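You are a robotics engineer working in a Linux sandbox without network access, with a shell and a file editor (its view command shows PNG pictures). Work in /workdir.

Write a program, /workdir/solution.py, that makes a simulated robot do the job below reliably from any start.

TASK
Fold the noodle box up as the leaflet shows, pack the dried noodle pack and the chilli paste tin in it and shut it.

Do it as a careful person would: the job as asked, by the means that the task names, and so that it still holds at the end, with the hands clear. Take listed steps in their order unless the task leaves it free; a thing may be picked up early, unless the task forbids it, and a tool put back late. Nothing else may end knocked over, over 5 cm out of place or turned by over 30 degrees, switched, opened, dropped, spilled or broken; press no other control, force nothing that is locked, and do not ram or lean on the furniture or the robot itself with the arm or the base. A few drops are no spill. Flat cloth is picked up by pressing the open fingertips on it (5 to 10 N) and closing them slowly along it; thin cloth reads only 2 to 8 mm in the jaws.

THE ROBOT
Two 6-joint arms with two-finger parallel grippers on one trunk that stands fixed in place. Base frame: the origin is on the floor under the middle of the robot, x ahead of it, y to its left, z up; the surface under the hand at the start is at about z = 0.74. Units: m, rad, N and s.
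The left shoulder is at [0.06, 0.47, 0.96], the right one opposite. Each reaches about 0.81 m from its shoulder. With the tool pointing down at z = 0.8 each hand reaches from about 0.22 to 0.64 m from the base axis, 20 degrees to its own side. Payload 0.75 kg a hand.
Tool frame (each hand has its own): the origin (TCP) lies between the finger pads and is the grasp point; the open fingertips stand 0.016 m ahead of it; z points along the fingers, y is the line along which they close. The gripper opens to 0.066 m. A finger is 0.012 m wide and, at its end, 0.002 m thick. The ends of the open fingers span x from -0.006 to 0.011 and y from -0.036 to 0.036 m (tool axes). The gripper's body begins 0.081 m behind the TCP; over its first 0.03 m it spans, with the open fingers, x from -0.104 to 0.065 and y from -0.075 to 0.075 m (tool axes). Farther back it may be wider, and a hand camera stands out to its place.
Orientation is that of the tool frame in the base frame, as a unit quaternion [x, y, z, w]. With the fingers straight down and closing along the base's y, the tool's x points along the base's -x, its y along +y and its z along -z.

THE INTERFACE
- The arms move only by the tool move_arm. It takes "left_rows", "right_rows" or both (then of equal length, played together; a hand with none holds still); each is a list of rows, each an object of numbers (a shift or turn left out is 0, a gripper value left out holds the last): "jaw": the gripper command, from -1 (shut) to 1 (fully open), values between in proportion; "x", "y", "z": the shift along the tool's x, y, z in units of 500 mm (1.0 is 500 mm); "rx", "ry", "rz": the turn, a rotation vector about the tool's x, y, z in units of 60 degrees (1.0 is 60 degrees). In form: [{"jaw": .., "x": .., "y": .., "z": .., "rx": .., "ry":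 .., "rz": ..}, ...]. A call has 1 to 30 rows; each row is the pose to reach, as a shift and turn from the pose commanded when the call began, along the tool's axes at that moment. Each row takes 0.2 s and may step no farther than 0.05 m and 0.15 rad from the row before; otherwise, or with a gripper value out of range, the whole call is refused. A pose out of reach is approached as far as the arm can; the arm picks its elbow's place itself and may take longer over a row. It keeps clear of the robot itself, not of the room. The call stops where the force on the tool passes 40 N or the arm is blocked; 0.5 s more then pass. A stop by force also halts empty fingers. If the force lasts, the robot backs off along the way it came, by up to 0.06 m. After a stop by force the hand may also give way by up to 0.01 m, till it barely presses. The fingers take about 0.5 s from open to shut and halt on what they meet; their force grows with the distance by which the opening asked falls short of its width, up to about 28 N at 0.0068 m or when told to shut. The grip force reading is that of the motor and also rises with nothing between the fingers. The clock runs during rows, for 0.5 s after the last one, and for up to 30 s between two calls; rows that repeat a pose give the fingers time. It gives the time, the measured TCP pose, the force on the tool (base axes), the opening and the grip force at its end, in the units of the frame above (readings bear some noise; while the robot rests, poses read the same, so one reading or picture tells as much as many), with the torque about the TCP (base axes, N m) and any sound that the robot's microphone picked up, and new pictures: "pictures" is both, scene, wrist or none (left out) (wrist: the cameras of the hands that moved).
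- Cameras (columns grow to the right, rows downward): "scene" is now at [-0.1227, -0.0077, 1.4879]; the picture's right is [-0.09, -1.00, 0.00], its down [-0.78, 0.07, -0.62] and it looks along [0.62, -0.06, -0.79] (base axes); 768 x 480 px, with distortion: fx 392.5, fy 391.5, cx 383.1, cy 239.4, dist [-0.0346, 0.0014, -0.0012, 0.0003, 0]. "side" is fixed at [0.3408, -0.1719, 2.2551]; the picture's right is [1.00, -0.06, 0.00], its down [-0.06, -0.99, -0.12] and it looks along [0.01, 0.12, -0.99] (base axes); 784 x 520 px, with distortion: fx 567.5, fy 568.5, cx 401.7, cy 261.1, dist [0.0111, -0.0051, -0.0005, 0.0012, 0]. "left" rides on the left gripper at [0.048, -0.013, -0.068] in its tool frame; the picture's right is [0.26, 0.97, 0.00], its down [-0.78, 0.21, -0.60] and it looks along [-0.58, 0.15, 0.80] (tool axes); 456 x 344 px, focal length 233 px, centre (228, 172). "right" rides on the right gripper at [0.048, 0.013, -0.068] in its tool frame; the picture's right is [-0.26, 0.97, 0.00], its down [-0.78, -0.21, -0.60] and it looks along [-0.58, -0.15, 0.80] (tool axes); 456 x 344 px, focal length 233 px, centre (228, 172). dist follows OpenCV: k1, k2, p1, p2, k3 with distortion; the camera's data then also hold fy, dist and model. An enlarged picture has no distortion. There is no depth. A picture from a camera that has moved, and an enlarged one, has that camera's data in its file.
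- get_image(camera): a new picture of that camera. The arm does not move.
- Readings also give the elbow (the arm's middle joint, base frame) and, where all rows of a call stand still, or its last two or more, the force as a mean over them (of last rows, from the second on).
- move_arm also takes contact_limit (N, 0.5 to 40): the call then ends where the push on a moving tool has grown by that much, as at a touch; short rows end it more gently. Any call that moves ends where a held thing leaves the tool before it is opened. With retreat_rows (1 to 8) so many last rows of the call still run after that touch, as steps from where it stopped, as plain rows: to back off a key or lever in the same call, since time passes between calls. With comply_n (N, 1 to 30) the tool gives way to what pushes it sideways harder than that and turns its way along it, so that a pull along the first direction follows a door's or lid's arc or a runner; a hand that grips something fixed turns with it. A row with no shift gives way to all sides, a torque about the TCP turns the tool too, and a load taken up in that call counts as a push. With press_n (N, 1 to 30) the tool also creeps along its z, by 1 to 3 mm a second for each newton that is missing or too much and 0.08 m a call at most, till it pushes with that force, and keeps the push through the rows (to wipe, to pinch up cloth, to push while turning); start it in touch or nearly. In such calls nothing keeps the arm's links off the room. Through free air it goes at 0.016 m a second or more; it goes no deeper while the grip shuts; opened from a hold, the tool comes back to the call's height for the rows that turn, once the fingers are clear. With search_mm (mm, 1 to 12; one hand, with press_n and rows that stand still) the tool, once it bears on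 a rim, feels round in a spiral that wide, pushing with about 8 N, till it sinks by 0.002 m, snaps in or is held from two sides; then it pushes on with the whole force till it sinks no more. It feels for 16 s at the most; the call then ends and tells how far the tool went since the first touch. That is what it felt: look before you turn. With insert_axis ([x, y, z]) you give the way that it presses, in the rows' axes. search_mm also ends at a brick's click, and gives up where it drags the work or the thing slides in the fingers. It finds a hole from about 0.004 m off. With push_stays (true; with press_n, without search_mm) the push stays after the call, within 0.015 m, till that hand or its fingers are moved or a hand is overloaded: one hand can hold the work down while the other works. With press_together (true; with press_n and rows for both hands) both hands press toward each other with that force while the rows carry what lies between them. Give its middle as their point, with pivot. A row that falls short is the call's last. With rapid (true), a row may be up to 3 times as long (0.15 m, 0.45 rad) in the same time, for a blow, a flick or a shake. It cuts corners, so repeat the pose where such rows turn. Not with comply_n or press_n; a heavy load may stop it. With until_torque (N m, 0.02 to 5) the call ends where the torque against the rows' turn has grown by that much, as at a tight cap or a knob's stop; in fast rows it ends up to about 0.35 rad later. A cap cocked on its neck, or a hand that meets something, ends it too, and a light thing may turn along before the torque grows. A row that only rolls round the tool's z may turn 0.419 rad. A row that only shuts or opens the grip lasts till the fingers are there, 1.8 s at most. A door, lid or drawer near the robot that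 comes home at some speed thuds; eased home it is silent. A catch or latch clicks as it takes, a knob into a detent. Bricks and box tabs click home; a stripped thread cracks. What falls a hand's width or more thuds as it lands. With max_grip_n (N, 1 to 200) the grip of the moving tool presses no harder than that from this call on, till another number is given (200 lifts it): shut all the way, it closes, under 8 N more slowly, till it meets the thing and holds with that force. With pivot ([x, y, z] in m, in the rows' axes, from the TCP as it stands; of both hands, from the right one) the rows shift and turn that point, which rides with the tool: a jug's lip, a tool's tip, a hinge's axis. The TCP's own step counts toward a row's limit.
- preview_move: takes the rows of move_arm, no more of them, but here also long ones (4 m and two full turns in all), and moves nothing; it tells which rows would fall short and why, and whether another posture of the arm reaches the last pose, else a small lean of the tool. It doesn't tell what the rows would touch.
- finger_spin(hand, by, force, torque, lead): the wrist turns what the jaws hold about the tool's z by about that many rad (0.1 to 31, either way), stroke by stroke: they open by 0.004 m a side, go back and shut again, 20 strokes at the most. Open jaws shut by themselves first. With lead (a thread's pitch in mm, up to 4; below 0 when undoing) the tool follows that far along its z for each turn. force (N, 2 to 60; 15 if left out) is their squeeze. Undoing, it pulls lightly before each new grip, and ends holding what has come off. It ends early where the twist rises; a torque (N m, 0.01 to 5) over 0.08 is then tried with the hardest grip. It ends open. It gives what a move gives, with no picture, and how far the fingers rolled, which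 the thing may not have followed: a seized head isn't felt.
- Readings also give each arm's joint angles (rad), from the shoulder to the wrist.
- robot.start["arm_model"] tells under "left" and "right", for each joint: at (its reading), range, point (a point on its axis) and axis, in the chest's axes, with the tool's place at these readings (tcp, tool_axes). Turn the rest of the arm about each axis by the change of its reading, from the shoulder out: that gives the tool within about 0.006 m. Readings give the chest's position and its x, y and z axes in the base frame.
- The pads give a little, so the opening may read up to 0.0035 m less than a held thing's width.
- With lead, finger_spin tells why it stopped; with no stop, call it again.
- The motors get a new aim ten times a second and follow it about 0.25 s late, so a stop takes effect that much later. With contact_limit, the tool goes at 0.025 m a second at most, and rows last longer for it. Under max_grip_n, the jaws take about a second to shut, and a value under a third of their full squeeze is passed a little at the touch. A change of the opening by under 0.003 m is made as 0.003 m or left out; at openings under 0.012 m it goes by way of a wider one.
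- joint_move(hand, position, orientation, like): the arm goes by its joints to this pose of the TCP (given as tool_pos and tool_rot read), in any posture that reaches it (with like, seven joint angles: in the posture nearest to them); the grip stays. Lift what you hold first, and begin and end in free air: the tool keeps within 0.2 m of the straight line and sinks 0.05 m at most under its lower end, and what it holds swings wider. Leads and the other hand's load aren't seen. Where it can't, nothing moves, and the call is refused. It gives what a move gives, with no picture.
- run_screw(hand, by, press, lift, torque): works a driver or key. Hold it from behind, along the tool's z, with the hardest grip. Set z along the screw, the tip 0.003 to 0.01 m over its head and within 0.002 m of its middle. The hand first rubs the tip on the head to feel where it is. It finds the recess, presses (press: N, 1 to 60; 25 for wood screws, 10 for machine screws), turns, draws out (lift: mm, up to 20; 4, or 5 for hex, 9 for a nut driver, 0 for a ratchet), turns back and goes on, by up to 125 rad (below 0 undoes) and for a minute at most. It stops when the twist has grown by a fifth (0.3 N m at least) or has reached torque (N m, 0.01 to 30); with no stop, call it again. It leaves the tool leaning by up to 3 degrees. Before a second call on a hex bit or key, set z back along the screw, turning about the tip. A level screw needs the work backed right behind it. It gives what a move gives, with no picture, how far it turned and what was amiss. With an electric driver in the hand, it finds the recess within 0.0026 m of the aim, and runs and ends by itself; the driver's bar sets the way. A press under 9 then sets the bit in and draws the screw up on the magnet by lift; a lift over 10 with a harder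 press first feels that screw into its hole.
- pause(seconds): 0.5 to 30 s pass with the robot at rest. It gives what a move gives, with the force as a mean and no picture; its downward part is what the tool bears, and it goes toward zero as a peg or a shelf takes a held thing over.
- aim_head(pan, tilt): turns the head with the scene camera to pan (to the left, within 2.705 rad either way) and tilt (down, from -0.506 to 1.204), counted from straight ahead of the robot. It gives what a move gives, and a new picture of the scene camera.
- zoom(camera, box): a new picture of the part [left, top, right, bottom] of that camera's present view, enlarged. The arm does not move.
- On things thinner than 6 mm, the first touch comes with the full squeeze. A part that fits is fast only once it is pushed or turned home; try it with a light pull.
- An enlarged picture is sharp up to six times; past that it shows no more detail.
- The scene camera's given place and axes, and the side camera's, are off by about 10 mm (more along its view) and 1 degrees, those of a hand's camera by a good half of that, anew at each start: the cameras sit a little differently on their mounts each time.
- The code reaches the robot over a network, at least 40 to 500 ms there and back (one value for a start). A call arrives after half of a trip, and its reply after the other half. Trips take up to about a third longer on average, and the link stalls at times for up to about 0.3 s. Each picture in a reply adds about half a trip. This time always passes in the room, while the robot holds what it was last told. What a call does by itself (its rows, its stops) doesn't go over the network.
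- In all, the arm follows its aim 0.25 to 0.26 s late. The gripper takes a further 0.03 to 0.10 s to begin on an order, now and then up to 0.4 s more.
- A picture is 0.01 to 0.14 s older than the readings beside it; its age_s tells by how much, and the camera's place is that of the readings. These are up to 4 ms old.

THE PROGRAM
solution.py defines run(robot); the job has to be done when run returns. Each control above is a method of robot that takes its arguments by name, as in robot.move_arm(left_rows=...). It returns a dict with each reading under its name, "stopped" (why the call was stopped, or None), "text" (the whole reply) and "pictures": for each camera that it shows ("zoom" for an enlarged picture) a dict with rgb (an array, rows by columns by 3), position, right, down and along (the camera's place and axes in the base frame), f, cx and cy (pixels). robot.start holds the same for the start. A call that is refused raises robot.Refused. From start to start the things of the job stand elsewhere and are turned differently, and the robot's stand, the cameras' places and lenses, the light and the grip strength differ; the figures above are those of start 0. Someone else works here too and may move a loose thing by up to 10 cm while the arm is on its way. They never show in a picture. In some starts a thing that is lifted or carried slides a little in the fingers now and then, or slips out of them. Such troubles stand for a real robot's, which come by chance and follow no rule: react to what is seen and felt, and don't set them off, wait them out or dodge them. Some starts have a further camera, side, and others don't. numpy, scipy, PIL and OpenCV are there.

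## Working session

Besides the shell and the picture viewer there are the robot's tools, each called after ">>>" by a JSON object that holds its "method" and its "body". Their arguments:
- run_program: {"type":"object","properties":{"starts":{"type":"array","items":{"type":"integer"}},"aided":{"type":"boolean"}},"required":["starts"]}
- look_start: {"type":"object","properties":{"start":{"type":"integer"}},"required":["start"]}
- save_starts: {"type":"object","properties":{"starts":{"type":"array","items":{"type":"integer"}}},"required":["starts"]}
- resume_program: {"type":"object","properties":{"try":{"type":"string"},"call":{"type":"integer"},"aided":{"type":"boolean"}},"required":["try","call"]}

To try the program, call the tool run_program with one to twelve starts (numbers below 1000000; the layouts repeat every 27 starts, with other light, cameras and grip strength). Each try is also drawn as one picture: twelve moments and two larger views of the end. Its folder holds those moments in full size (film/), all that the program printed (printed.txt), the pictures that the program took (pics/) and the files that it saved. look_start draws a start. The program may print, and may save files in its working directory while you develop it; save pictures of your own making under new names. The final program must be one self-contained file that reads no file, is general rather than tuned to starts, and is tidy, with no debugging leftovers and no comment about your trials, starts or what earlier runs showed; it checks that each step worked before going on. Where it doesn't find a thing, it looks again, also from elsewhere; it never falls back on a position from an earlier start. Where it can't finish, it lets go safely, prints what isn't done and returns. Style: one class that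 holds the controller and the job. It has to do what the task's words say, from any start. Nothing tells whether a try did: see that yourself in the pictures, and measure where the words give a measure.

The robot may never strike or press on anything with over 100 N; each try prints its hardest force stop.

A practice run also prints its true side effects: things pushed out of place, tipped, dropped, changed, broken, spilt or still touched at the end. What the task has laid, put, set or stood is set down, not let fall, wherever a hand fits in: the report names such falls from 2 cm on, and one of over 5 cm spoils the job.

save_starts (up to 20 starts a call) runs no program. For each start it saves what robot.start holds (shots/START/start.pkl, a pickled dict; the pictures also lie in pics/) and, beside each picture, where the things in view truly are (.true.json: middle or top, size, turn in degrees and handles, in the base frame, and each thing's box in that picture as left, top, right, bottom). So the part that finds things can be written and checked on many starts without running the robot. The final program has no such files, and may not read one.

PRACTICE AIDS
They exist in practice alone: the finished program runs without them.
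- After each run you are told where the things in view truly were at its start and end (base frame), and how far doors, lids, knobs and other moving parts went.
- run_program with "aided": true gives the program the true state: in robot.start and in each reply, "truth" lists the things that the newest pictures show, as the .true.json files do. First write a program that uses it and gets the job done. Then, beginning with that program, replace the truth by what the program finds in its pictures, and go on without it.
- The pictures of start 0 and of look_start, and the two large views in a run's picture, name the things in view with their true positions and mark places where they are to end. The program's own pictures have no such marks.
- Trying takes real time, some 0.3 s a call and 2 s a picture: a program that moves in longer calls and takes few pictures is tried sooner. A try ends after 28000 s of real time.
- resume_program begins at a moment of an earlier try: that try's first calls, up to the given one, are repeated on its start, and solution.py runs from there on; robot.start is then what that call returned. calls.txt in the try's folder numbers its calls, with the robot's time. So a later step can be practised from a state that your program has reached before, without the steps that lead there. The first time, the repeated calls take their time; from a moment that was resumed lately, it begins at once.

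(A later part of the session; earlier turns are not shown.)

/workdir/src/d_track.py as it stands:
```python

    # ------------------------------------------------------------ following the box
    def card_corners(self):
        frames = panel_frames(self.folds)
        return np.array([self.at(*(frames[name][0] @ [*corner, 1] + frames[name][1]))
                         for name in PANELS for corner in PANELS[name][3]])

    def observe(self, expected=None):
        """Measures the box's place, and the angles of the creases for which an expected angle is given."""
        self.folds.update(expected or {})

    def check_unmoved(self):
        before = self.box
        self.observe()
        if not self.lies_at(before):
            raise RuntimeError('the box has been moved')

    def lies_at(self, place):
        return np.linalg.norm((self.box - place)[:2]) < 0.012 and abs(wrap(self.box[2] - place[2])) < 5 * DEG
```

>>> {"method": "run_program", "body": {"starts": [0,1,2,9,17,21,22,25], "aided": true}}

```text
start 0: the program ran to its end; ended at 339 s after 148 calls; force stops 0; side effects: none; picture: runs/051_start0/film.png
truly, at the start (base frame, m): noodle box middle [0.349, 0.09, 0.741], turned 15.0 degrees; dried noodle pack middle [0.297, 0.449, 0.749], turned -4.0 degrees; noodle box inside top [0.348, 0.093, 0.742], turned 15.0 degrees; chilli paste tin middle [0.341, -0.455, 0.748], turned -50.0 degrees; noodle box inner wall middle [0.392, -0.066, 0.741], turned to -0.0 degrees (shut 90.0, open 0.0); noodle box wall top middle [0.383, -0.032, 0.741], turned to -0.0 degrees (shut 90.0, open 0.0); noodle box front wall middle [0.373, 0.001, 0.741], turned to -0.0 degrees (shut 90.0, open 0.0); noodle box left front ear middle [0.254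, -0.025, 0.741], turned to -0.0 degrees (shut 90.0, open 0.0); noodle box left side middle [0.231, 0.058, 0.741], turned to 0.0 degrees (shut 90.0, open 0.0); noodle box right front ear middle [0.489, 0.039, 0.741], turned to -0.0 degrees (shut 90.0, open 0.0); noodle box right side middle [0.467, 0.122, 0.741], turned to 0.0 degrees (shut 90.0, open 0.0); noodle box left back ear middle [0.205, 0.129, 0.741], turned to 0.0 degrees (shut 90.0, open 0.0); noodle box back wall middle [0.324, 0.181, 0.741], turned to -0.0 degrees (shut 90.0, open 0.0); noodle box lid middle [0.301, 0.268, 0.741], turned to 0.0 degrees (shut 90.0, open 0.0); noodle box right back ear middle [0.454, 0.197, 0.741], turned to 0.0 degrees (shut 90.0, open 0.0); noodle box lid tongue middle [0.282, 0.336, 0.741], turned to 0.0 degrees (shut 90.0, open 0.0)
truly, at the end (base frame, m): noodle box middle [0.401, -0.057, 0.741], turned 4.0 degrees; dried noodle pack middle [0.297, 0.449, 0.749], turned -4.0 degrees; noodle box inside top [0.401, -0.055, 0.742], turned 4.0 degrees; chilli paste tin middle [0.341, -0.455, 0.748], turned -50.0 degrees; noodle box inner wall middle [0.412, -0.219, 0.741], turned to 0.1 degrees (shut 90.0, open 0.0); noodle box lid tongue middle [0.384, 0.197, 0.741], turned to 0.7 degrees (shut 90.0, open 0.0); noodle box wall top middle [0.41, -0.184, 0.741], turned to 0.2 degrees (shut 90.0, open 0.0); noodle box left front ear middle [0.286, -0.152, 0.741], turned to 0.4 degrees (shut 90.0, open 0.0); noodle box front wall middle [0.408, -0.15, 0.741], turned to 0.0 degrees (shut 90.0, open 0.0); noodle box lid middle [0.389, 0.126, 0.741], turned to 0.0 degrees (shut 90.0, open 0.0); noodle box right front ear middle [0.529, -0.135, 0.741], turned to 0.3 degrees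 (shut 90.0, open 0.0); noodle box left side middle [0.279, -0.066, 0.741], turned to 0.1 degrees (shut 90.0, open 0.0)
truly, parts that move: noodle box inner wall turns from 90 (shut) to 0 (open) degrees: -0 at the start, -0 to 0.2 on the way, 0.1 at the end; noodle box wall top turns from 90 (shut) to 0 (open) degrees: -0 at the start, -0.2 to 0.8 on the way, 0.2 at the end; noodle box front wall turns from 90 (shut) to 0 (open) degrees: -0 at the start, -0.1 to 0.3 on the way, 0 at the end; noodle box left front ear turns from 90 (shut) to 0 (open) degrees: -0 at the start, -0 to 0.4 on the way, 0.4 at the end; noodle box left side turns from 90 (shut) to 0 (open) degrees: 0 at the start, -0.1 to 0.1 on the way, 0.1 at the end; noodle box right front ear turns from 90 (shut) to 0 (open) degrees: -0 at the start, -0 to 0.3 on the way, 0.3 at the end; noodle box right side turns from 90 (shut) to 0 (open) degrees: 0 at the start, -0.1 to 0 on the way, 0 at the end; noodle box left back ear turns from 90 (shut) to 0 (open) degrees: 0 at the start, 0 to 0.1 on the way, 0.1 at the end
cal misfit 0.84 mirror -1
box vs truth [18.9 -8.6] -1.02
touch z [2.5, 2.0, 1.2, 1.8, 2.4, 1.9, -5.2, -3.4, -4.5, -7.9, -7.0, -7.9] views 55
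The box is folded, packed and shut.

start 1: the program ran to its end; ended at 318 s after 162 calls; force stops 0; side effects: none; picture: runs/051_start1/film.png
truly, at the start (base frame, m): noodle box middle [0.412, 0.05, 0.741], turned 160.0 degrees; dried noodle pack middle [0.449, 0.437, 0.749], turned -53.0 degrees; noodle box inside top [0.411, 0.047, 0.742], turned 160.0 degrees; chilli paste tin middle [0.337, -0.212, 0.75], turned 42.0 degrees; noodle box back wall middle [0.38, -0.038, 0.741], turned to 0.0 degrees (shut 90.0, open 0.0); noodle box lid middle [0.349, -0.123, 0.741], turned to 0.0 degrees (shut 90.0, open 0.0); noodle box lid tongue middle [0.325, -0.19, 0.741], turned to -0.1 degrees (shut 90.0, open 0.0); noodle box right back ear middle [0.265, 0.023, 0.741], turned to 0.0 degrees (shut 90.0, open 0.0); noodle box left back ear middle [0.507, -0.065, 0.741], turned to 0.0 degrees (shut 90.0, open 0.0); noodle box right side middle [0.297, 0.091, 0.741], turned to -0.0 degrees (shut 90.0, open 0.0); noodle box right front ear middle [0.327, 0.172, 0.741], turned to -0.0 degrees (shut 90.0, open 0.0); noodle box left side middle [0.526, 0.008, 0.741], turned to 0.0 degrees (shut 90.0, open 0.0); noodle box inner wall middle [0.467, 0.202, 0.741], turned to -0.0 degrees (shut 90.0, open 0.0); noodle box wall top middle [0.455, 0.169, 0.741], turned to -0.0 degrees (shut 90.0, open 0.0); noodle box front wall middle [0.443, 0.136, 0.741], turned to -0.0 degrees (shut 90.0, open 0.0); noodle box left front ear middle [0.555, 0.089, 0.741], turned to 0.0 degrees (shut 90.0, open 0.0)
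truly, at the end (base frame, m): noodle box middle [0.408, 0.08, 0.741], turned 177.0 degrees; dried noodle pack middle [0.449, 0.437, 0.749], turned -53.0 degrees; noodle box inside top [0.408, 0.077, 0.742], turned 177.0 degrees; chilli paste tin middle [0.423, -0.441, 0.748], turned -3.0 degrees; noodle box inner wall middle [0.415, 0.242, 0.741], turned to 0.1 degrees (shut 90.0, open 0.0); noodle box wall top middle [0.414, 0.207, 0.741], turned to 0.2 degrees (shut 90.0, open 0.0); noodle box lid tongue middle [0.397, -0.175, 0.741], turned to 1.0 degrees (shut 90.0, open 0.0); noodle box right front ear middle [0.29, 0.171, 0.741], turned to 0.2 degrees (shut 90.0, open 0.0); noodle box front wall middle [0.412, 0.172, 0.741], turned to -0.0 degrees (shut 90.0, open 0.0); noodle box lid middle [0.4, -0.104, 0.741], turned to 0.0 degrees (shut 90.0, open 0.0); noodle box left front ear middle [0.533, 0.161, 0.741], turned to 0.2 degrees (shut 90.0, open 0.0); noodle box right side middle [0.286, 0.085, 0.741], turned to 0.1 degrees (shut 90.0, open 0.0)
truly, parts that move: noodle box back wall turns from 90 (shut) to 0 (open) degrees: 0 at the start, -0.3 to 0 on the way, -0 at the end; noodle box lid turns from 90 (shut) to 0 (open) degrees: 0 at the start, 0 to 0.2 on the way, 0 at the end; noodle box lid tongue turns from 90 (shut) to 0 (open) degrees: -0.1 at the start, -0.1 to 1 on the way, 1 at the end; noodle box right back ear turns from 90 (shut) to 0 (open) degrees: 0 at the start, 0 to 0.1 on the way, 0.1 at the end; noodle box left back ear turns from 90 (shut) to 0 (open) degrees: 0 at the start, 0 to 0 on the way, 0 at the end; noodle box right side turns from 90 (shut) to 0 (open) degrees: -0 at the start, -0.1 to 0.1 on the way, 0.1 at the end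; noodle box right front ear turns from 90 (shut) to 0 (open) degrees: -0 at the start, -0 to 0.2 on the way, 0.2 at the end; noodle box left side turns from 90 (shut) to 0 (open) degrees: 0 at the start, -0.1 to 0 on the way, 0 at the end
cal misfit 0.55 mirror 1
box vs truth [-1.  -3.7] -0.49
touch z [-0.6, 0.6, 0.1, 0.4, -0.2, -0.3, 1.0, 0.8, 1.0, 0.8, -0.0, 1.0] views 55
The box is folded, packed and shut.

start 2: the program ran to its end; ended at 321 s after 160 calls; force stops 0; side effects: none; picture: runs/051_start2/film.png
truly, at the start (base frame, m): noodle box middle [0.383, -0.01, 0.741], turned -25.0 degrees; dried noodle pack middle [0.356, 0.412, 0.749], turned 54.0 degrees; noodle box inside top [0.385, -0.007, 0.742], turned -25.0 degrees; chilli paste tin middle [0.579, -0.218, 0.748], turned 85.0 degrees; noodle box left back ear middle [0.298, 0.112, 0.741], turned to 0.0 degrees (shut 90.0, open 0.0); noodle box lid middle [0.461, 0.157, 0.741], turned to 0.0 degrees (shut 90.0, open 0.0); noodle box lid tongue middle [0.491, 0.221, 0.741], turned to 0.0 degrees (shut 90.0, open 0.0); noodle box back wall middle [0.423, 0.075, 0.741], turned to -0.0 degrees (shut 90.0, open 0.0); noodle box wall top middle [0.33, -0.125, 0.741], turned to -0.0 degrees (shut 90.0, open 0.0); noodle box left front ear middle [0.237, -0.037, 0.741], turned to -0.0 degrees (shut 90.0, open 0.0); noodle box front wall middle [0.344, -0.094, 0.741], turned to -0.0 degrees (shut 90.0, open 0.0); noodle box inner wall middle [0.315, -0.157, 0.741], turned to -0.0 degrees (shut 90.0, open 0.0); noodle box left side middle [0.273, 0.042, 0.741], turned to 0.0 degrees (shut 90.0, open 0.0); noodle box right front ear middle [0.457, -0.14, 0.741], turned to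 -0.0 degrees (shut 90.0, open 0.0); noodle box right side middle [0.494, -0.062, 0.741], turned to 0.0 degrees (shut 90.0, open 0.0); noodle box right back ear middle [0.532, 0.003, 0.741], turned to 0.0 degrees (shut 90.0, open 0.0)
truly, at the end (base frame, m): noodle box middle [0.409, -0.073, 0.741], turned -3.0 degrees; dried noodle pack middle [0.356, 0.412, 0.749], turned 54.0 degrees; noodle box inside top [0.41, -0.07, 0.742], turned -3.0 degrees; chilli paste tin middle [0.417, -0.446, 0.748], turned 130.0 degrees; noodle box inner wall middle [0.4, -0.234, 0.741], turned to 0.1 degrees (shut 90.0, open 0.0); noodle box wall top middle [0.402, -0.2, 0.741], turned to 0.3 degrees (shut 90.0, open 0.0); noodle box lid tongue middle [0.424, 0.182, 0.741], turned to 0.6 degrees (shut 90.0, open 0.0); noodle box front wall middle [0.404, -0.165, 0.741], turned to -0.0 degrees (shut 90.0, open 0.0); noodle box left front ear middle [0.283, -0.152, 0.741], turned to 0.4 degrees (shut 90.0, open 0.0); noodle box lid middle [0.42, 0.111, 0.741], turned to 0.0 degrees (shut 90.0, open 0.0); noodle box right front ear middle [0.526, -0.166, 0.741], turned to 0.3 degrees (shut 90.0, open 0.0)
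truly, parts that move: noodle box left back ear turns from 90 (shut) to 0 (open) degrees: 0 at the start, 0 to 0.1 on the way, 0.1 at the end; noodle box lid turns from 90 (shut) to 0 (open) degrees: 0 at the start, 0 to 0.2 on the way, 0 at the end; noodle box lid tongue turns from 90 (shut) to 0 (open) degrees: 0 at the start, 0 to 0.6 on the way, 0.6 at the end; noodle box back wall turns from 90 (shut) to 0 (open) degrees: -0 at the start, -0.3 to -0 on the way, -0 at the end; noodle box wall top turns from 90 (shut) to 0 (open) degrees: -0 at the start, -0.1 to 0.4 on the way, 0.3 at the end; noodle box left front ear turns from 90 (shut) to 0 (open) degrees: -0 at the start, -0 to 0.4 on the way, 0.4 at the end; noodle box front wall turns from 90 (shut) to 0 (open) degrees: -0 at the start, -0 to 0.4 on the way, -0 at the end; noodle box inner wall turns from 90 (shut) to 0 (open) degrees: -0 at the start, -0 to 0.1 on the way, 0.1 at the end
cal misfit 0.51 mirror -1
box vs truth [-3.   1.4] 0.51
touch z [1.2, 2.3, 1.2, 1.5, 1.7, 1.3, 2.4, 2.4, 2.3, 1.8, 1.1, 2.0] views 54
The box is folded, packed and shut.

start 9: the program ran to its end; ended at 344 s after 192 calls; force stops 4, the hardest at 48 N; side effects: none; picture: runs/051_start9/film.png
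truly, at the start (base frame, m): noodle box middle [0.455, 0.039, 0.741], turned 180.0 degrees; dried noodle pack middle [0.473, 0.302, 0.749], turned -168.0 degrees; noodle box inside top [0.455, 0.036, 0.742], turned 180.0 degrees; chilli paste tin middle [0.54, -0.267, 0.748], turned -127.0 degrees; noodle box inner wall middle [0.456, 0.201, 0.741], turned to -0.0 degrees (shut 90.0, open 0.0); noodle box wall top middle [0.455, 0.166, 0.741], turned to -0.0 degrees (shut 90.0, open 0.0); noodle box front wall middle [0.455, 0.131, 0.741], turned to -0.0 degrees (shut 90.0, open 0.0); noodle box right front ear middle [0.333, 0.126, 0.741], turned to -0.0 degrees (shut 90.0, open 0.0); noodle box left front ear middle [0.577, 0.124, 0.741], turned to -0.0 degrees (shut 90.0, open 0.0); noodle box right side middle [0.332, 0.039, 0.741], turned to 0.0 degrees (shut 90.0, open 0.0); noodle box left side middle [0.577, 0.038, 0.741], turned to 0.0 degrees (shut 90.0, open 0.0); noodle box right back ear middle [0.325, -0.035, 0.741], turned to 0.0 degrees (shut 90.0, open 0.0); noodle box back wall middle [0.454, -0.055, 0.741], turned to -0.0 degrees (shut 90.0, open 0.0); noodle box left back ear middle [0.583, -0.037, 0.741], turned to 0.0 degrees (shut 90.0, open 0.0)
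truly, at the end (base frame, m): noodle box middle [0.282, -0.255, 0.741], turned -150.0 degrees; dried noodle pack middle [0.473, 0.302, 0.749], turned -168.0 degrees; noodle box inside top [0.283, -0.257, 0.742], turned -150.0 degrees; chilli paste tin middle [0.409, -0.458, 0.748], turned -155.0 degrees; noodle box lid middle [0.375, -0.413, 0.754], turned to 1.2 degrees (shut 90.0, open 0.0); noodle box lid tongue middle [0.41, -0.474, 0.763], turned to 0.9 degrees (shut 90.0, open 0.0); noodle box back wall middle [0.329, -0.335, 0.744], turned to 5.2 degrees (shut 90.0, open 0.0); noodle box right back ear middle [0.209, -0.385, 0.746], turned to 0.3 degrees (shut 90.0, open 0.0); noodle box right side middle [0.177, -0.317, 0.744], turned to 7.9 degrees (shut 90.0, open 0.0); noodle box left back ear middle [0.431, -0.254, 0.743], turned to 1.4 degrees (shut 90.0, open 0.0); noodle box left side middle [0.387, -0.193, 0.742], turned to 0.3 degrees (shut 90.0, open 0.0); noodle box right front ear middle [0.133, -0.242, 0.744], turned to -0.1 degrees (shut 90.0, open 0.0); noodle box front wall middle [0.235, -0.175, 0.741], turned to -0.1 degrees (shut 90.0, open 0.0); noodle box wall top middle [0.217, -0.145, 0.74], turned to 0.8 degrees (shut 90.0, open 0.0); noodle box left front ear middle [0.343, -0.119, 0.742], turned to 0.9 degrees (shut 90.0, open 0.0); noodle box inner wall middle [0.2, -0.115, 0.741], turned to 0.9 degrees (shut 90.0, open 0.0)
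truly, parts that move: noodle box inner wall turns from 90 (shut) to 0 (open) degrees: -0 at the start, -0 to 2.4 on the way, 0.9 at the end; noodle box wall top turns from 90 (shut) to 0 (open) degrees: -0 at the start, -0.1 to 2.7 on the way, 0.8 at the end; noodle box front wall turns from 90 (shut) to 0 (open) degrees: -0 at the start, -0.2 to 3.6 on the way, -0.1 at the end; noodle box right front ear turns from 90 (shut) to 0 (open) degrees: -0 at the start, -1.3 to 1.1 on the way, -0.1 at the end; noodle box left front ear turns from 90 (shut) to 0 (open) degrees: -0 at the start, -0 to 1.3 on the way, 0.9 at the end; noodle box right side turns from 90 (shut) to 0 (open) degrees: 0 at the start, -2.3 to 7.9 on the way, 7.9 at the end; noodle box left side turns from 90 (shut) to 0 (open) degrees: 0 at the start, 0 to 0.4 on the way, 0.3 at the end; noodle box right back ear turns from 90 (shut) to 0 (open) degrees: 0 at the start, 0 to 0.3 on the way, 0.3 at the end
cal misfit 2.30 mirror 1
box vs truth [ 1.3 28.3] -0.52
While clearing the work place: a move was stopped: stopped in row 1 (right hand): the force on the tool changed by as much as was asked; the commanded pose now lies on the row's line, as far along as the tool got
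While collect: a move was stopped: stopped in row 22 (right hand): the force on the tool passed its limit at 40 N (the readings are from after the stop); the commanded pose is now the measured one
While collect: the box has been moved
While collect: a move was stopped: stopped in row 4 (right hand): the force on the tool passed its limit at 45 N (the readings are from after the stop); the commanded pose is now the measured one
While collect: a move was stopped: stopped in row 4 (right hand): the force on the tool passed its limit at 48 N (the readings are from after the stop); the commanded pose is now the measured one
Not done: collect

start 17: the program ran to its end; ended at 118 s after 82 calls; force stops 4, the hardest at 42 N; side effects: none; picture: runs/051_start17/film.png
truly, at the start (base frame, m): noodle box middle [0.35, 0.146, 0.741], turned -164.0 degrees; dried noodle pack middle [0.437, 0.378, 0.749], turned -57.0 degrees; noodle box inside top [0.351, 0.143, 0.742], turned -164.0 degrees; chilli paste tin middle [0.345, -0.393, 0.748], turned -145.0 degrees; noodle box front wall middle [0.324, 0.235, 0.741], turned to -0.0 degrees (shut 90.0, open 0.0); noodle box wall top middle [0.314, 0.268, 0.741], turned to -0.0 degrees (shut 90.0, open 0.0); noodle box left front ear middle [0.442, 0.263, 0.741], turned to -0.0 degrees (shut 90.0, open 0.0); noodle box right back ear middle [0.247, 0.038, 0.741], turned to 0.0 degrees (shut 90.0, open 0.0); noodle box inner wall middle [0.304, 0.301, 0.741], turned to -0.0 degrees (shut 90.0, open 0.0); noodle box left side middle [0.467, 0.181, 0.741], turned to 0.0 degrees (shut 90.0, open 0.0); noodle box lid middle [0.402, -0.03, 0.741], turned to 0.0 degrees (shut 90.0, open 0.0); noodle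 box back wall middle [0.376, 0.056, 0.741], turned to -0.0 degrees (shut 90.0, open 0.0); noodle box lid tongue middle [0.422, -0.098, 0.741], turned to 0.0 degrees (shut 90.0, open 0.0); noodle box right side middle [0.233, 0.112, 0.741], turned to 0.0 degrees (shut 90.0, open 0.0); noodle box right front ear middle [0.209, 0.194, 0.741], turned to -0.0 degrees (shut 90.0, open 0.0); noodle box left back ear middle [0.495, 0.111, 0.741], turned to 0.0 degrees (shut 90.0, open 0.0)
truly, at the end (base frame, m): noodle box middle [0.35, 0.146, 0.741], turned -164.0 degrees; dried noodle pack middle [0.437, 0.378, 0.749], turned -57.0 degrees; noodle box inside top [0.351, 0.143, 0.742], turned -164.0 degrees; chilli paste tin middle [0.345, -0.393, 0.748], turned -145.0 degrees; noodle box inner wall middle [0.304, 0.301, 0.741], turned to -0.0 degrees (shut 90.0, open 0.0); noodle box wall top middle [0.314, 0.268, 0.741], turned to -0.0 degrees (shut 90.0, open 0.0); noodle box left front ear middle [0.442, 0.263, 0.741], turned to -0.0 degrees (shut 90.0, open 0.0); noodle box front wall middle [0.324, 0.235, 0.741], turned to -0.0 degrees (shut 90.0, open 0.0); noodle box left side middle [0.467, 0.181, 0.741], turned to 0.0 degrees (shut 90.0, open 0.0); noodle box right front ear middle [0.209, 0.194, 0.741], turned to -0.0 degrees (shut 90.0, open 0.0); noodle box left back ear middle [0.495, 0.111, 0.741], turned to 0.0 degrees (shut 90.0, open 0.0); noodle box right side middle [0.233, 0.112, 0.741], turned to 0.0 degrees (shut 90.0, open 0.0); noodle box lid tongue middle [0.422, -0.098, 0.741], turned to 0.0 degrees (shut 90.0, open 0.0)
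truly, parts that move: noodle box front wall turns from 90 (shut) to 0 (open) degrees: -0 at the start, -0 to -0 on the way, -0 at the end; noodle box wall top turns from 90 (shut) to 0 (open) degrees: -0 at the start, -0 to -0 on the way, -0 at the end; noodle box left front ear turns from 90 (shut) to 0 (open) degrees: -0 at the start, -0 to -0 on the way, -0 at the end; noodle box right back ear turns from 90 (shut) to 0 (open) degrees: 0 at the start, 0 to 0 on the way, 0 at the end; noodle box inner wall turns from 90 (shut) to 0 (open) degrees: -0 at the start, -0 to -0 on the way, -0 at the end; noodle box left side turns from 90 (shut) to 0 (open) degrees: 0 at the start, 0 to 0 on the way, 0 at the end; noodle box lid turns from 90 (shut) to 0 (open) degrees: 0 at the start, 0 to 0 on the way, 0 at the end; noodle box back wall turns from 90 (shut) to 0 (open) degrees: -0 at the start, -0 to -0 on the way, -0 at the end
cal misfit 1.92 mirror 1
box vs truth [-21.7  12.3] 2.73
While clearing the work place: a move was stopped: stopped in row 6 (left hand): the force on the tool passed its limit at 40 N (the readings are from after the stop); the commanded pose is now the measured one
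While clearing the work place: a move was stopped: stopped in row 6 (left hand): the force on the tool passed its limit at 41 N (the readings are from after the stop); the commanded pose is now the measured one
While clearing the work place: a move was stopped: stopped in row 1 (left hand): the force on the tool passed its limit at 42 N (the readings are from after the stop); the commanded pose is now the measured one
While clearing the work place: a move was stopped: stopped in row 6 (left hand): the force on the tool passed its limit at 42 N (the readings are from after the stop); the commanded pose is now the measured one
Not done: clearing the work place, collect

start 21: the program ran to its end; ended at 117 s after 89 calls; force stops 0; side effects: none; picture: runs/051_start21/film.png
truly, at the start (base frame, m): noodle box middle [0.478, 0.015, 0.741], turned 175.0 degrees; dried noodle pack middle [0.516, 0.361, 0.749], turned -13.0 degrees; noodle box inside top [0.477, 0.012, 0.742], turned 175.0 degrees; chilli paste tin middle [0.478, -0.355, 0.748], turned -119.0 degrees; noodle box right front ear middle [0.364, 0.112, 0.741], turned to -0.0 degrees (shut 90.0, open 0.0); noodle box right back ear middle [0.342, -0.047, 0.741], turned to 0.0 degrees (shut 90.0, open 0.0); noodle box right side middle [0.356, 0.027, 0.741], turned to 0.0 degrees (shut 90.0, open 0.0); noodle box lid middle [0.46, -0.168, 0.741], turned to 0.0 degrees (shut 90.0, open 0.0); noodle box back wall middle [0.469, -0.078, 0.741], turned to -0.0 degrees (shut 90.0, open 0.0); noodle box front wall middle [0.486, 0.107, 0.741], turned to -0.0 degrees (shut 90.0, open 0.0); noodle box wall top middle [0.489, 0.142, 0.741], turned to -0.0 degrees (shut 90.0, open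 0.0); noodle box lid tongue middle [0.454, -0.239, 0.741], turned to 0.0 degrees (shut 90.0, open 0.0); noodle box inner wall middle [0.493, 0.176, 0.741], turned to -0.0 degrees (shut 90.0, open 0.0); noodle box left back ear middle [0.599, -0.071, 0.741], turned to 0.0 degrees (shut 90.0, open 0.0); noodle box left front ear middle [0.607, 0.09, 0.741], turned to -0.0 degrees (shut 90.0, open 0.0); noodle box left side middle [0.599, 0.004, 0.741], turned to 0.0 degrees (shut 90.0, open 0.0)
truly, at the end (base frame, m): noodle box middle [0.478, 0.015, 0.741], turned 175.0 degrees; dried noodle pack middle [0.516, 0.361, 0.749], turned -13.0 degrees; noodle box inside top [0.477, 0.012, 0.742], turned 175.0 degrees; chilli paste tin middle [0.476, -0.351, 0.748], turned -122.0 degrees; noodle box lid tongue middle [0.454, -0.239, 0.741], turned to 0.0 degrees (shut 90.0, open 0.0); noodle box lid middle [0.46, -0.168, 0.741], turned to 0.0 degrees (shut 90.0, open 0.0); noodle box inner wall middle [0.493, 0.176, 0.741], turned to -0.0 degrees (shut 90.0, open 0.0); noodle box right front ear middle [0.364, 0.112, 0.741], turned to -0.0 degrees (shut 90.0, open 0.0); noodle box wall top middle [0.489, 0.142, 0.741], turned to -0.0 degrees (shut 90.0, open 0.0); noodle box front wall middle [0.486, 0.107, 0.741], turned to -0.0 degrees (shut 90.0, open 0.0)
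truly, parts that move: noodle box right front ear turns from 90 (shut) to 0 (open) degrees: -0 at the start, -0 to -0 on the way, -0 at the end; noodle box right back ear turns from 90 (shut) to 0 (open) degrees: 0 at the start, 0 to 0 on the way, 0 at the end; noodle box right side turns from 90 (shut) to 0 (open) degrees: 0 at the start, 0 to 0 on the way, 0 at the end; noodle box lid turns from 90 (shut) to 0 (open) degrees: 0 at the start, 0 to 0 on the way, 0 at the end; noodle box back wall turns from 90 (shut) to 0 (open) degrees: -0 at the start, -0 to -0 on the way, -0 at the end; noodle box front wall turns from 90 (shut) to 0 (open) degrees: -0 at the start, -0 to -0 on the way, -0 at the end; noodle box wall top turns from 90 (shut) to 0 (open) degrees: -0 at the start, -0 to -0 on the way, -0 at the end; noodle box lid tongue turns from 90 (shut) to 0 (open) degrees: 0 at the start, 0 to 0 on the way, 0 at the end
cal misfit 2.48 mirror 1
box vs truth [ -4.3 -17.7] -0.62
While clearing the work place: the fingers missed the chilli paste tin
While clearing the work place: the fingers missed the chilli paste tin
While clearing the work place: the fingers missed the chilli paste tin
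While clearing the work place: the fingers missed the chilli paste tin
Not done: clearing the work place, collect

start 22: the program ran to its end; ended at 101 s after 73 calls; force stops 4, the hardest at 51 N; side effects: none; picture: runs/051_start22/film.png
truly, at the start (base frame, m): noodle box middle [0.35, 0.145, 0.741], turned -28.0 degrees; dried noodle pack middle [0.299, 0.369, 0.749], turned -98.0 degrees; noodle box inside top [0.352, 0.148, 0.742], turned -28.0 degrees; chilli paste tin middle [0.358, -0.347, 0.748], turned -77.0 degrees; noodle box inner wall middle [0.274, 0.003, 0.741], turned to -0.0 degrees (shut 90.0, open 0.0); noodle box wall top middle [0.29, 0.033, 0.741], turned to -0.0 degrees (shut 90.0, open 0.0); noodle box lid middle [0.437, 0.308, 0.741], turned to 0.0 degrees (shut 90.0, open 0.0); noodle box front wall middle [0.307, 0.064, 0.741], turned to -0.0 degrees (shut 90.0, open 0.0); noodle box back wall middle [0.394, 0.228, 0.741], turned to -0.0 degrees (shut 90.0, open 0.0); noodle box left back ear middle [0.272, 0.272, 0.741], turned to 0.0 degrees (shut 90.0, open 0.0); noodle box lid tongue middle [0.47, 0.37, 0.741], turned to 0.0 degrees (shut 90.0, open 0.0); noodle box right front ear middle [0.417, 0.012, 0.741], turned to -0.0 degrees (shut 90.0, open 0.0); noodle box left side middle [0.243, 0.203, 0.741], turned to 0.0 degrees (shut 90.0, open 0.0); noodle box left front ear middle [0.202, 0.127, 0.741], turned to -0.0 degrees (shut 90.0, open 0.0); noodle box right side middle [0.458, 0.088, 0.741], turned to 0.0 degrees (shut 90.0, open 0.0); noodle box right back ear middle [0.499, 0.151, 0.741], turned to 0.0 degrees (shut 90.0, open 0.0)
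truly, at the end (base frame, m): noodle box middle [0.35, 0.145, 0.741], turned -28.0 degrees; dried noodle pack middle [0.299, 0.369, 0.749], turned -98.0 degrees; noodle box inside top [0.352, 0.148, 0.742], turned -28.0 degrees; chilli paste tin middle [0.358, -0.347, 0.748], turned -77.0 degrees; noodle box lid tongue middle [0.47, 0.37, 0.741], turned to 0.0 degrees (shut 90.0, open 0.0); noodle box lid middle [0.437, 0.308, 0.741], turned to 0.0 degrees (shut 90.0, open 0.0); noodle box left back ear middle [0.272, 0.272, 0.741], turned to 0.0 degrees (shut 90.0, open 0.0); noodle box back wall middle [0.394, 0.228, 0.741], turned to -0.0 degrees (shut 90.0, open 0.0); noodle box left side middle [0.243, 0.203, 0.741], turned to 0.0 degrees (shut 90.0, open 0.0); noodle box right back ear middle [0.499, 0.151, 0.741], turned to 0.0 degrees (shut 90.0, open 0.0); noodle box left front ear middle [0.202, 0.127, 0.741], turned to -0.0 degrees (shut 90.0, open 0.0); noodle box right side middle [0.458, 0.088, 0.741], turned to 0.0 degrees (shut 90.0, open 0.0); noodle box front wall middle [0.307, 0.064, 0.741], turned to -0.0 degrees (shut 90.0, open 0.0)
truly, parts that move: noodle box inner wall turns from 90 (shut) to 0 (open) degrees: -0 at the start, -0 to -0 on the way, -0 at the end; noodle box wall top turns from 90 (shut) to 0 (open) degrees: -0 at the start, -0 to -0 on the way, -0 at the end; noodle box lid turns from 90 (shut) to 0 (open) degrees: 0 at the start, 0 to 0 on the way, 0 at the end; noodle box front wall turns from 90 (shut) to 0 (open) degrees: -0 at the start, -0 to -0 on the way, -0 at the end; noodle box back wall turns from 90 (shut) to 0 (open) degrees: -0 at the start, -0 to -0 on the way, -0 at the end; noodle box left back ear turns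 from 90 (shut) to 0 (open) degrees: 0 at the start, 0 to 0 on the way, 0 at the end; noodle box lid tongue turns from 90 (shut) to 0 (open) degrees: 0 at the start, 0 to 0 on the way, 0 at the end; noodle box right front ear turns from 90 (shut) to 0 (open) degrees: -0 at the start, -0 to -0 on the way, -0 at the end
cal misfit 1.19 mirror -1
box vs truth [-11.6   0.4] 1.14
While clearing the work place: a move was stopped: stopped in row 6 (left hand): the force on the tool passed its limit at 46 N (the readings are from after the stop); the commanded pose is now the measured one
While clearing the work place: a move was stopped: stopped in row 6 (left hand): the force on the tool passed its limit at 51 N (the readings are from after the stop); the commanded pose is now the measured one
While clearing the work place: a move was stopped: stopped in row 6 (left hand): the force on the tool passed its limit at 46 N (the readings are from after the stop); the commanded pose is now the measured one
While clearing the work place: a move was stopped: stopped in row 6 (left hand): the force on the tool passed its limit at 46 N (the readings are from after the stop); the commanded pose is now the measured one
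Not done: clearing the work place, collect

start 25: the program ran to its end; ended at 294 s after 156 calls; force stops 0; side effects: none; picture: runs/051_start25/film.png
truly, at the start (base frame, m): noodle box middle [0.381, 0.05, 0.741], turned -159.0 degrees; dried noodle pack middle [0.229, 0.396, 0.749], turned -84.0 degrees; noodle box inside top [0.382, 0.048, 0.742], turned -159.0 degrees; chilli paste tin middle [0.366, -0.386, 0.748], turned -46.0 degrees; noodle box right back ear middle [0.288, -0.066, 0.741], turned to 0.0 degrees (shut 90.0, open 0.0); noodle box lid middle [0.448, -0.121, 0.741], turned to 0.0 degrees (shut 90.0, open 0.0); noodle box back wall middle [0.415, -0.037, 0.741], turned to -0.0 degrees (shut 90.0, open 0.0); noodle box right side middle [0.267, 0.006, 0.741], turned to 0.0 degrees (shut 90.0, open 0.0); noodle box lid tongue middle [0.473, -0.187, 0.741], turned to 0.0 degrees (shut 90.0, open 0.0); noodle box inner wall middle [0.322, 0.201, 0.741], turned to -0.0 degrees (shut 90.0, open 0.0); noodle box wall top middle [0.335, 0.169, 0.741], turned to -0.0 degrees (shut 90.0, open 0.0); noodle box front wall middle [0.347, 0.136, 0.741], turned to -0.0 degrees (shut 90.0, open 0.0); noodle box left front ear middle [0.463, 0.175, 0.741], turned to -0.0 degrees (shut 90.0, open 0.0); noodle box right front ear middle [0.236, 0.087, 0.741], turned to -0.0 degrees (shut 90.0, open 0.0); noodle box left side middle [0.495, 0.095, 0.741], turned to 0.0 degrees (shut 90.0, open 0.0); noodle box left back ear middle [0.528, 0.027, 0.741], turned to 0.0 degrees (shut 90.0, open 0.0)
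truly, at the end (base frame, m): noodle box middle [0.417, 0.077, 0.741], turned -178.0 degrees; dried noodle pack middle [0.229, 0.396, 0.749], turned -84.0 degrees; noodle box inside top [0.417, 0.074, 0.742], turned -178.0 degrees; chilli paste tin middle [0.366, -0.386, 0.748], turned -46.0 degrees; noodle box inner wall middle [0.411, 0.239, 0.741], turned to 0.0 degrees (shut 90.0, open 0.0); noodle box wall top middle [0.412, 0.204, 0.741], turned to 0.3 degrees (shut 90.0, open 0.0); noodle box lid tongue middle [0.426, -0.178, 0.741], turned to 0.7 degrees (shut 90.0, open 0.0); noodle box front wall middle [0.414, 0.169, 0.741], turned to -0.0 degrees (shut 90.0, open 0.0); noodle box right front ear middle [0.292, 0.159, 0.741], turned to 0.5 degrees (shut 90.0, open 0.0); noodle box lid middle [0.424, -0.107, 0.741], turned to 0.0 degrees (shut 90.0, open 0.0); noodle box left front ear middle [0.535, 0.168, 0.741], turned to 0.4 degrees (shut 90.0, open 0.0); noodle box right side middle [0.295, 0.073, 0.741], turned to 0.1 degrees (shut 90.0, open 0.0)
truly, parts that move: noodle box right back ear turns from 90 (shut) to 0 (open) degrees: 0 at the start, 0 to 0.1 on the way, 0.1 at the end; noodle box lid turns from 90 (shut) to 0 (open) degrees: 0 at the start, 0 to 0.2 on the way, 0 at the end; noodle box back wall turns from 90 (shut) to 0 (open) degrees: -0 at the start, -0.3 to -0 on the way, -0 at the end; noodle box right side turns from 90 (shut) to 0 (open) degrees: 0 at the start, -0.1 to 0.1 on the way, 0.1 at the end; noodle box lid tongue turns from 90 (shut) to 0 (open) degrees: 0 at the start, 0 to 0.7 on the way, 0.7 at the end; noodle box inner wall turns from 90 (shut) to 0 (open) degrees: -0 at the start, -0 to 0.1 on the way, 0 at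 the end; noodle box wall top turns from 90 (shut) to 0 (open) degrees: -0 at the start, -0.1 to 0.7 on the way, 0.3 at the end; noodle box front wall turns from 90 (shut) to 0 (open) degrees: -0 at the start, -0.1 to 0.4 on the way, -0 at the end
cal misfit 0.51 mirror 1
box vs truth [-0.2  0.5] 0.26
touch z [1.7, 2.2, 1.1, 1.7, 1.9, 1.5, 0.3, 0.3, 0.3, -0.4, -0.4, -0.1] views 55
The box is folded, packed and shut.
```

```bash
cd /workdir; ls; ls src tools runs | head -100; wc -l src/*.py; cat tools/mk.sh
```

```text
__pycache__
dev
pics
runs
shots
solution.py
src
start0
tmp
tools
runs:
003_start5
004_start18
005_start18
006_start6
007_start20
007_start6
008_start6
009_start6
010_start6
011_start6
012_start6
013_start6
014_start6
015_start6
016_start6
017_start6
018_start6
019_start6
020_start6
021_start6
022_start6
023_start6
024_start6
025_start6
026_start6
027_start6
028_start6
029_start6
030_start6
031_start6
032_start6
033_start6
034_start6
035_start6
036_start6
037_start6
038_start6
039_start6
040_start6
041_start6
042_start6
043_start6
044_start6
045_start6
046_start6
047_start6
048_start6
049_start6
050_start0
050_start6
051_start0
051_start1
051_start17
051_start2
051_start21
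051_start22
051_start25
051_start9

src:
a_model.py
b_view.py
c_move.py
d_track.py
e_job.py
z_dev.py

tools:
an1.py
an2.py
cal.py
dry.py
genposes.py
geo.py
gripview.py
mk.sh
ov.py
plans.py
pnp.py
rect.py
sheet.py
t_search.py
  189 src/a_model.py
   97 src/b_view.py
  377 src/c_move.py
   19 src/d_track.py
  627 src/e_job.py
  100 src/z_dev.py
 1409 total
#!/bin/bash
# mk.sh final | mk.sh 'dict(options)' [state.pkl] [extra.py]
cd /workdir; cat src/a_model.py src/b_view.py src/c_move.py src/d_track.py src/e_job.py > tmp/job.py; cp tmp/job.py solution.py
if [ "$1" != final ]; then
  cat src/z_dev.py >> solution.py; echo "OPTIONS=$1" >> solution.py
  if [ -n "$2" ]; then echo "BLOB='$(base64 -w0 $2)'" >> solution.py; else echo "BLOB=None" >> solution.py; fi
  if [ -n "$3" ]; then cat $3 >> solution.py; fi
fi
python3 -m py_compile solution.py
```

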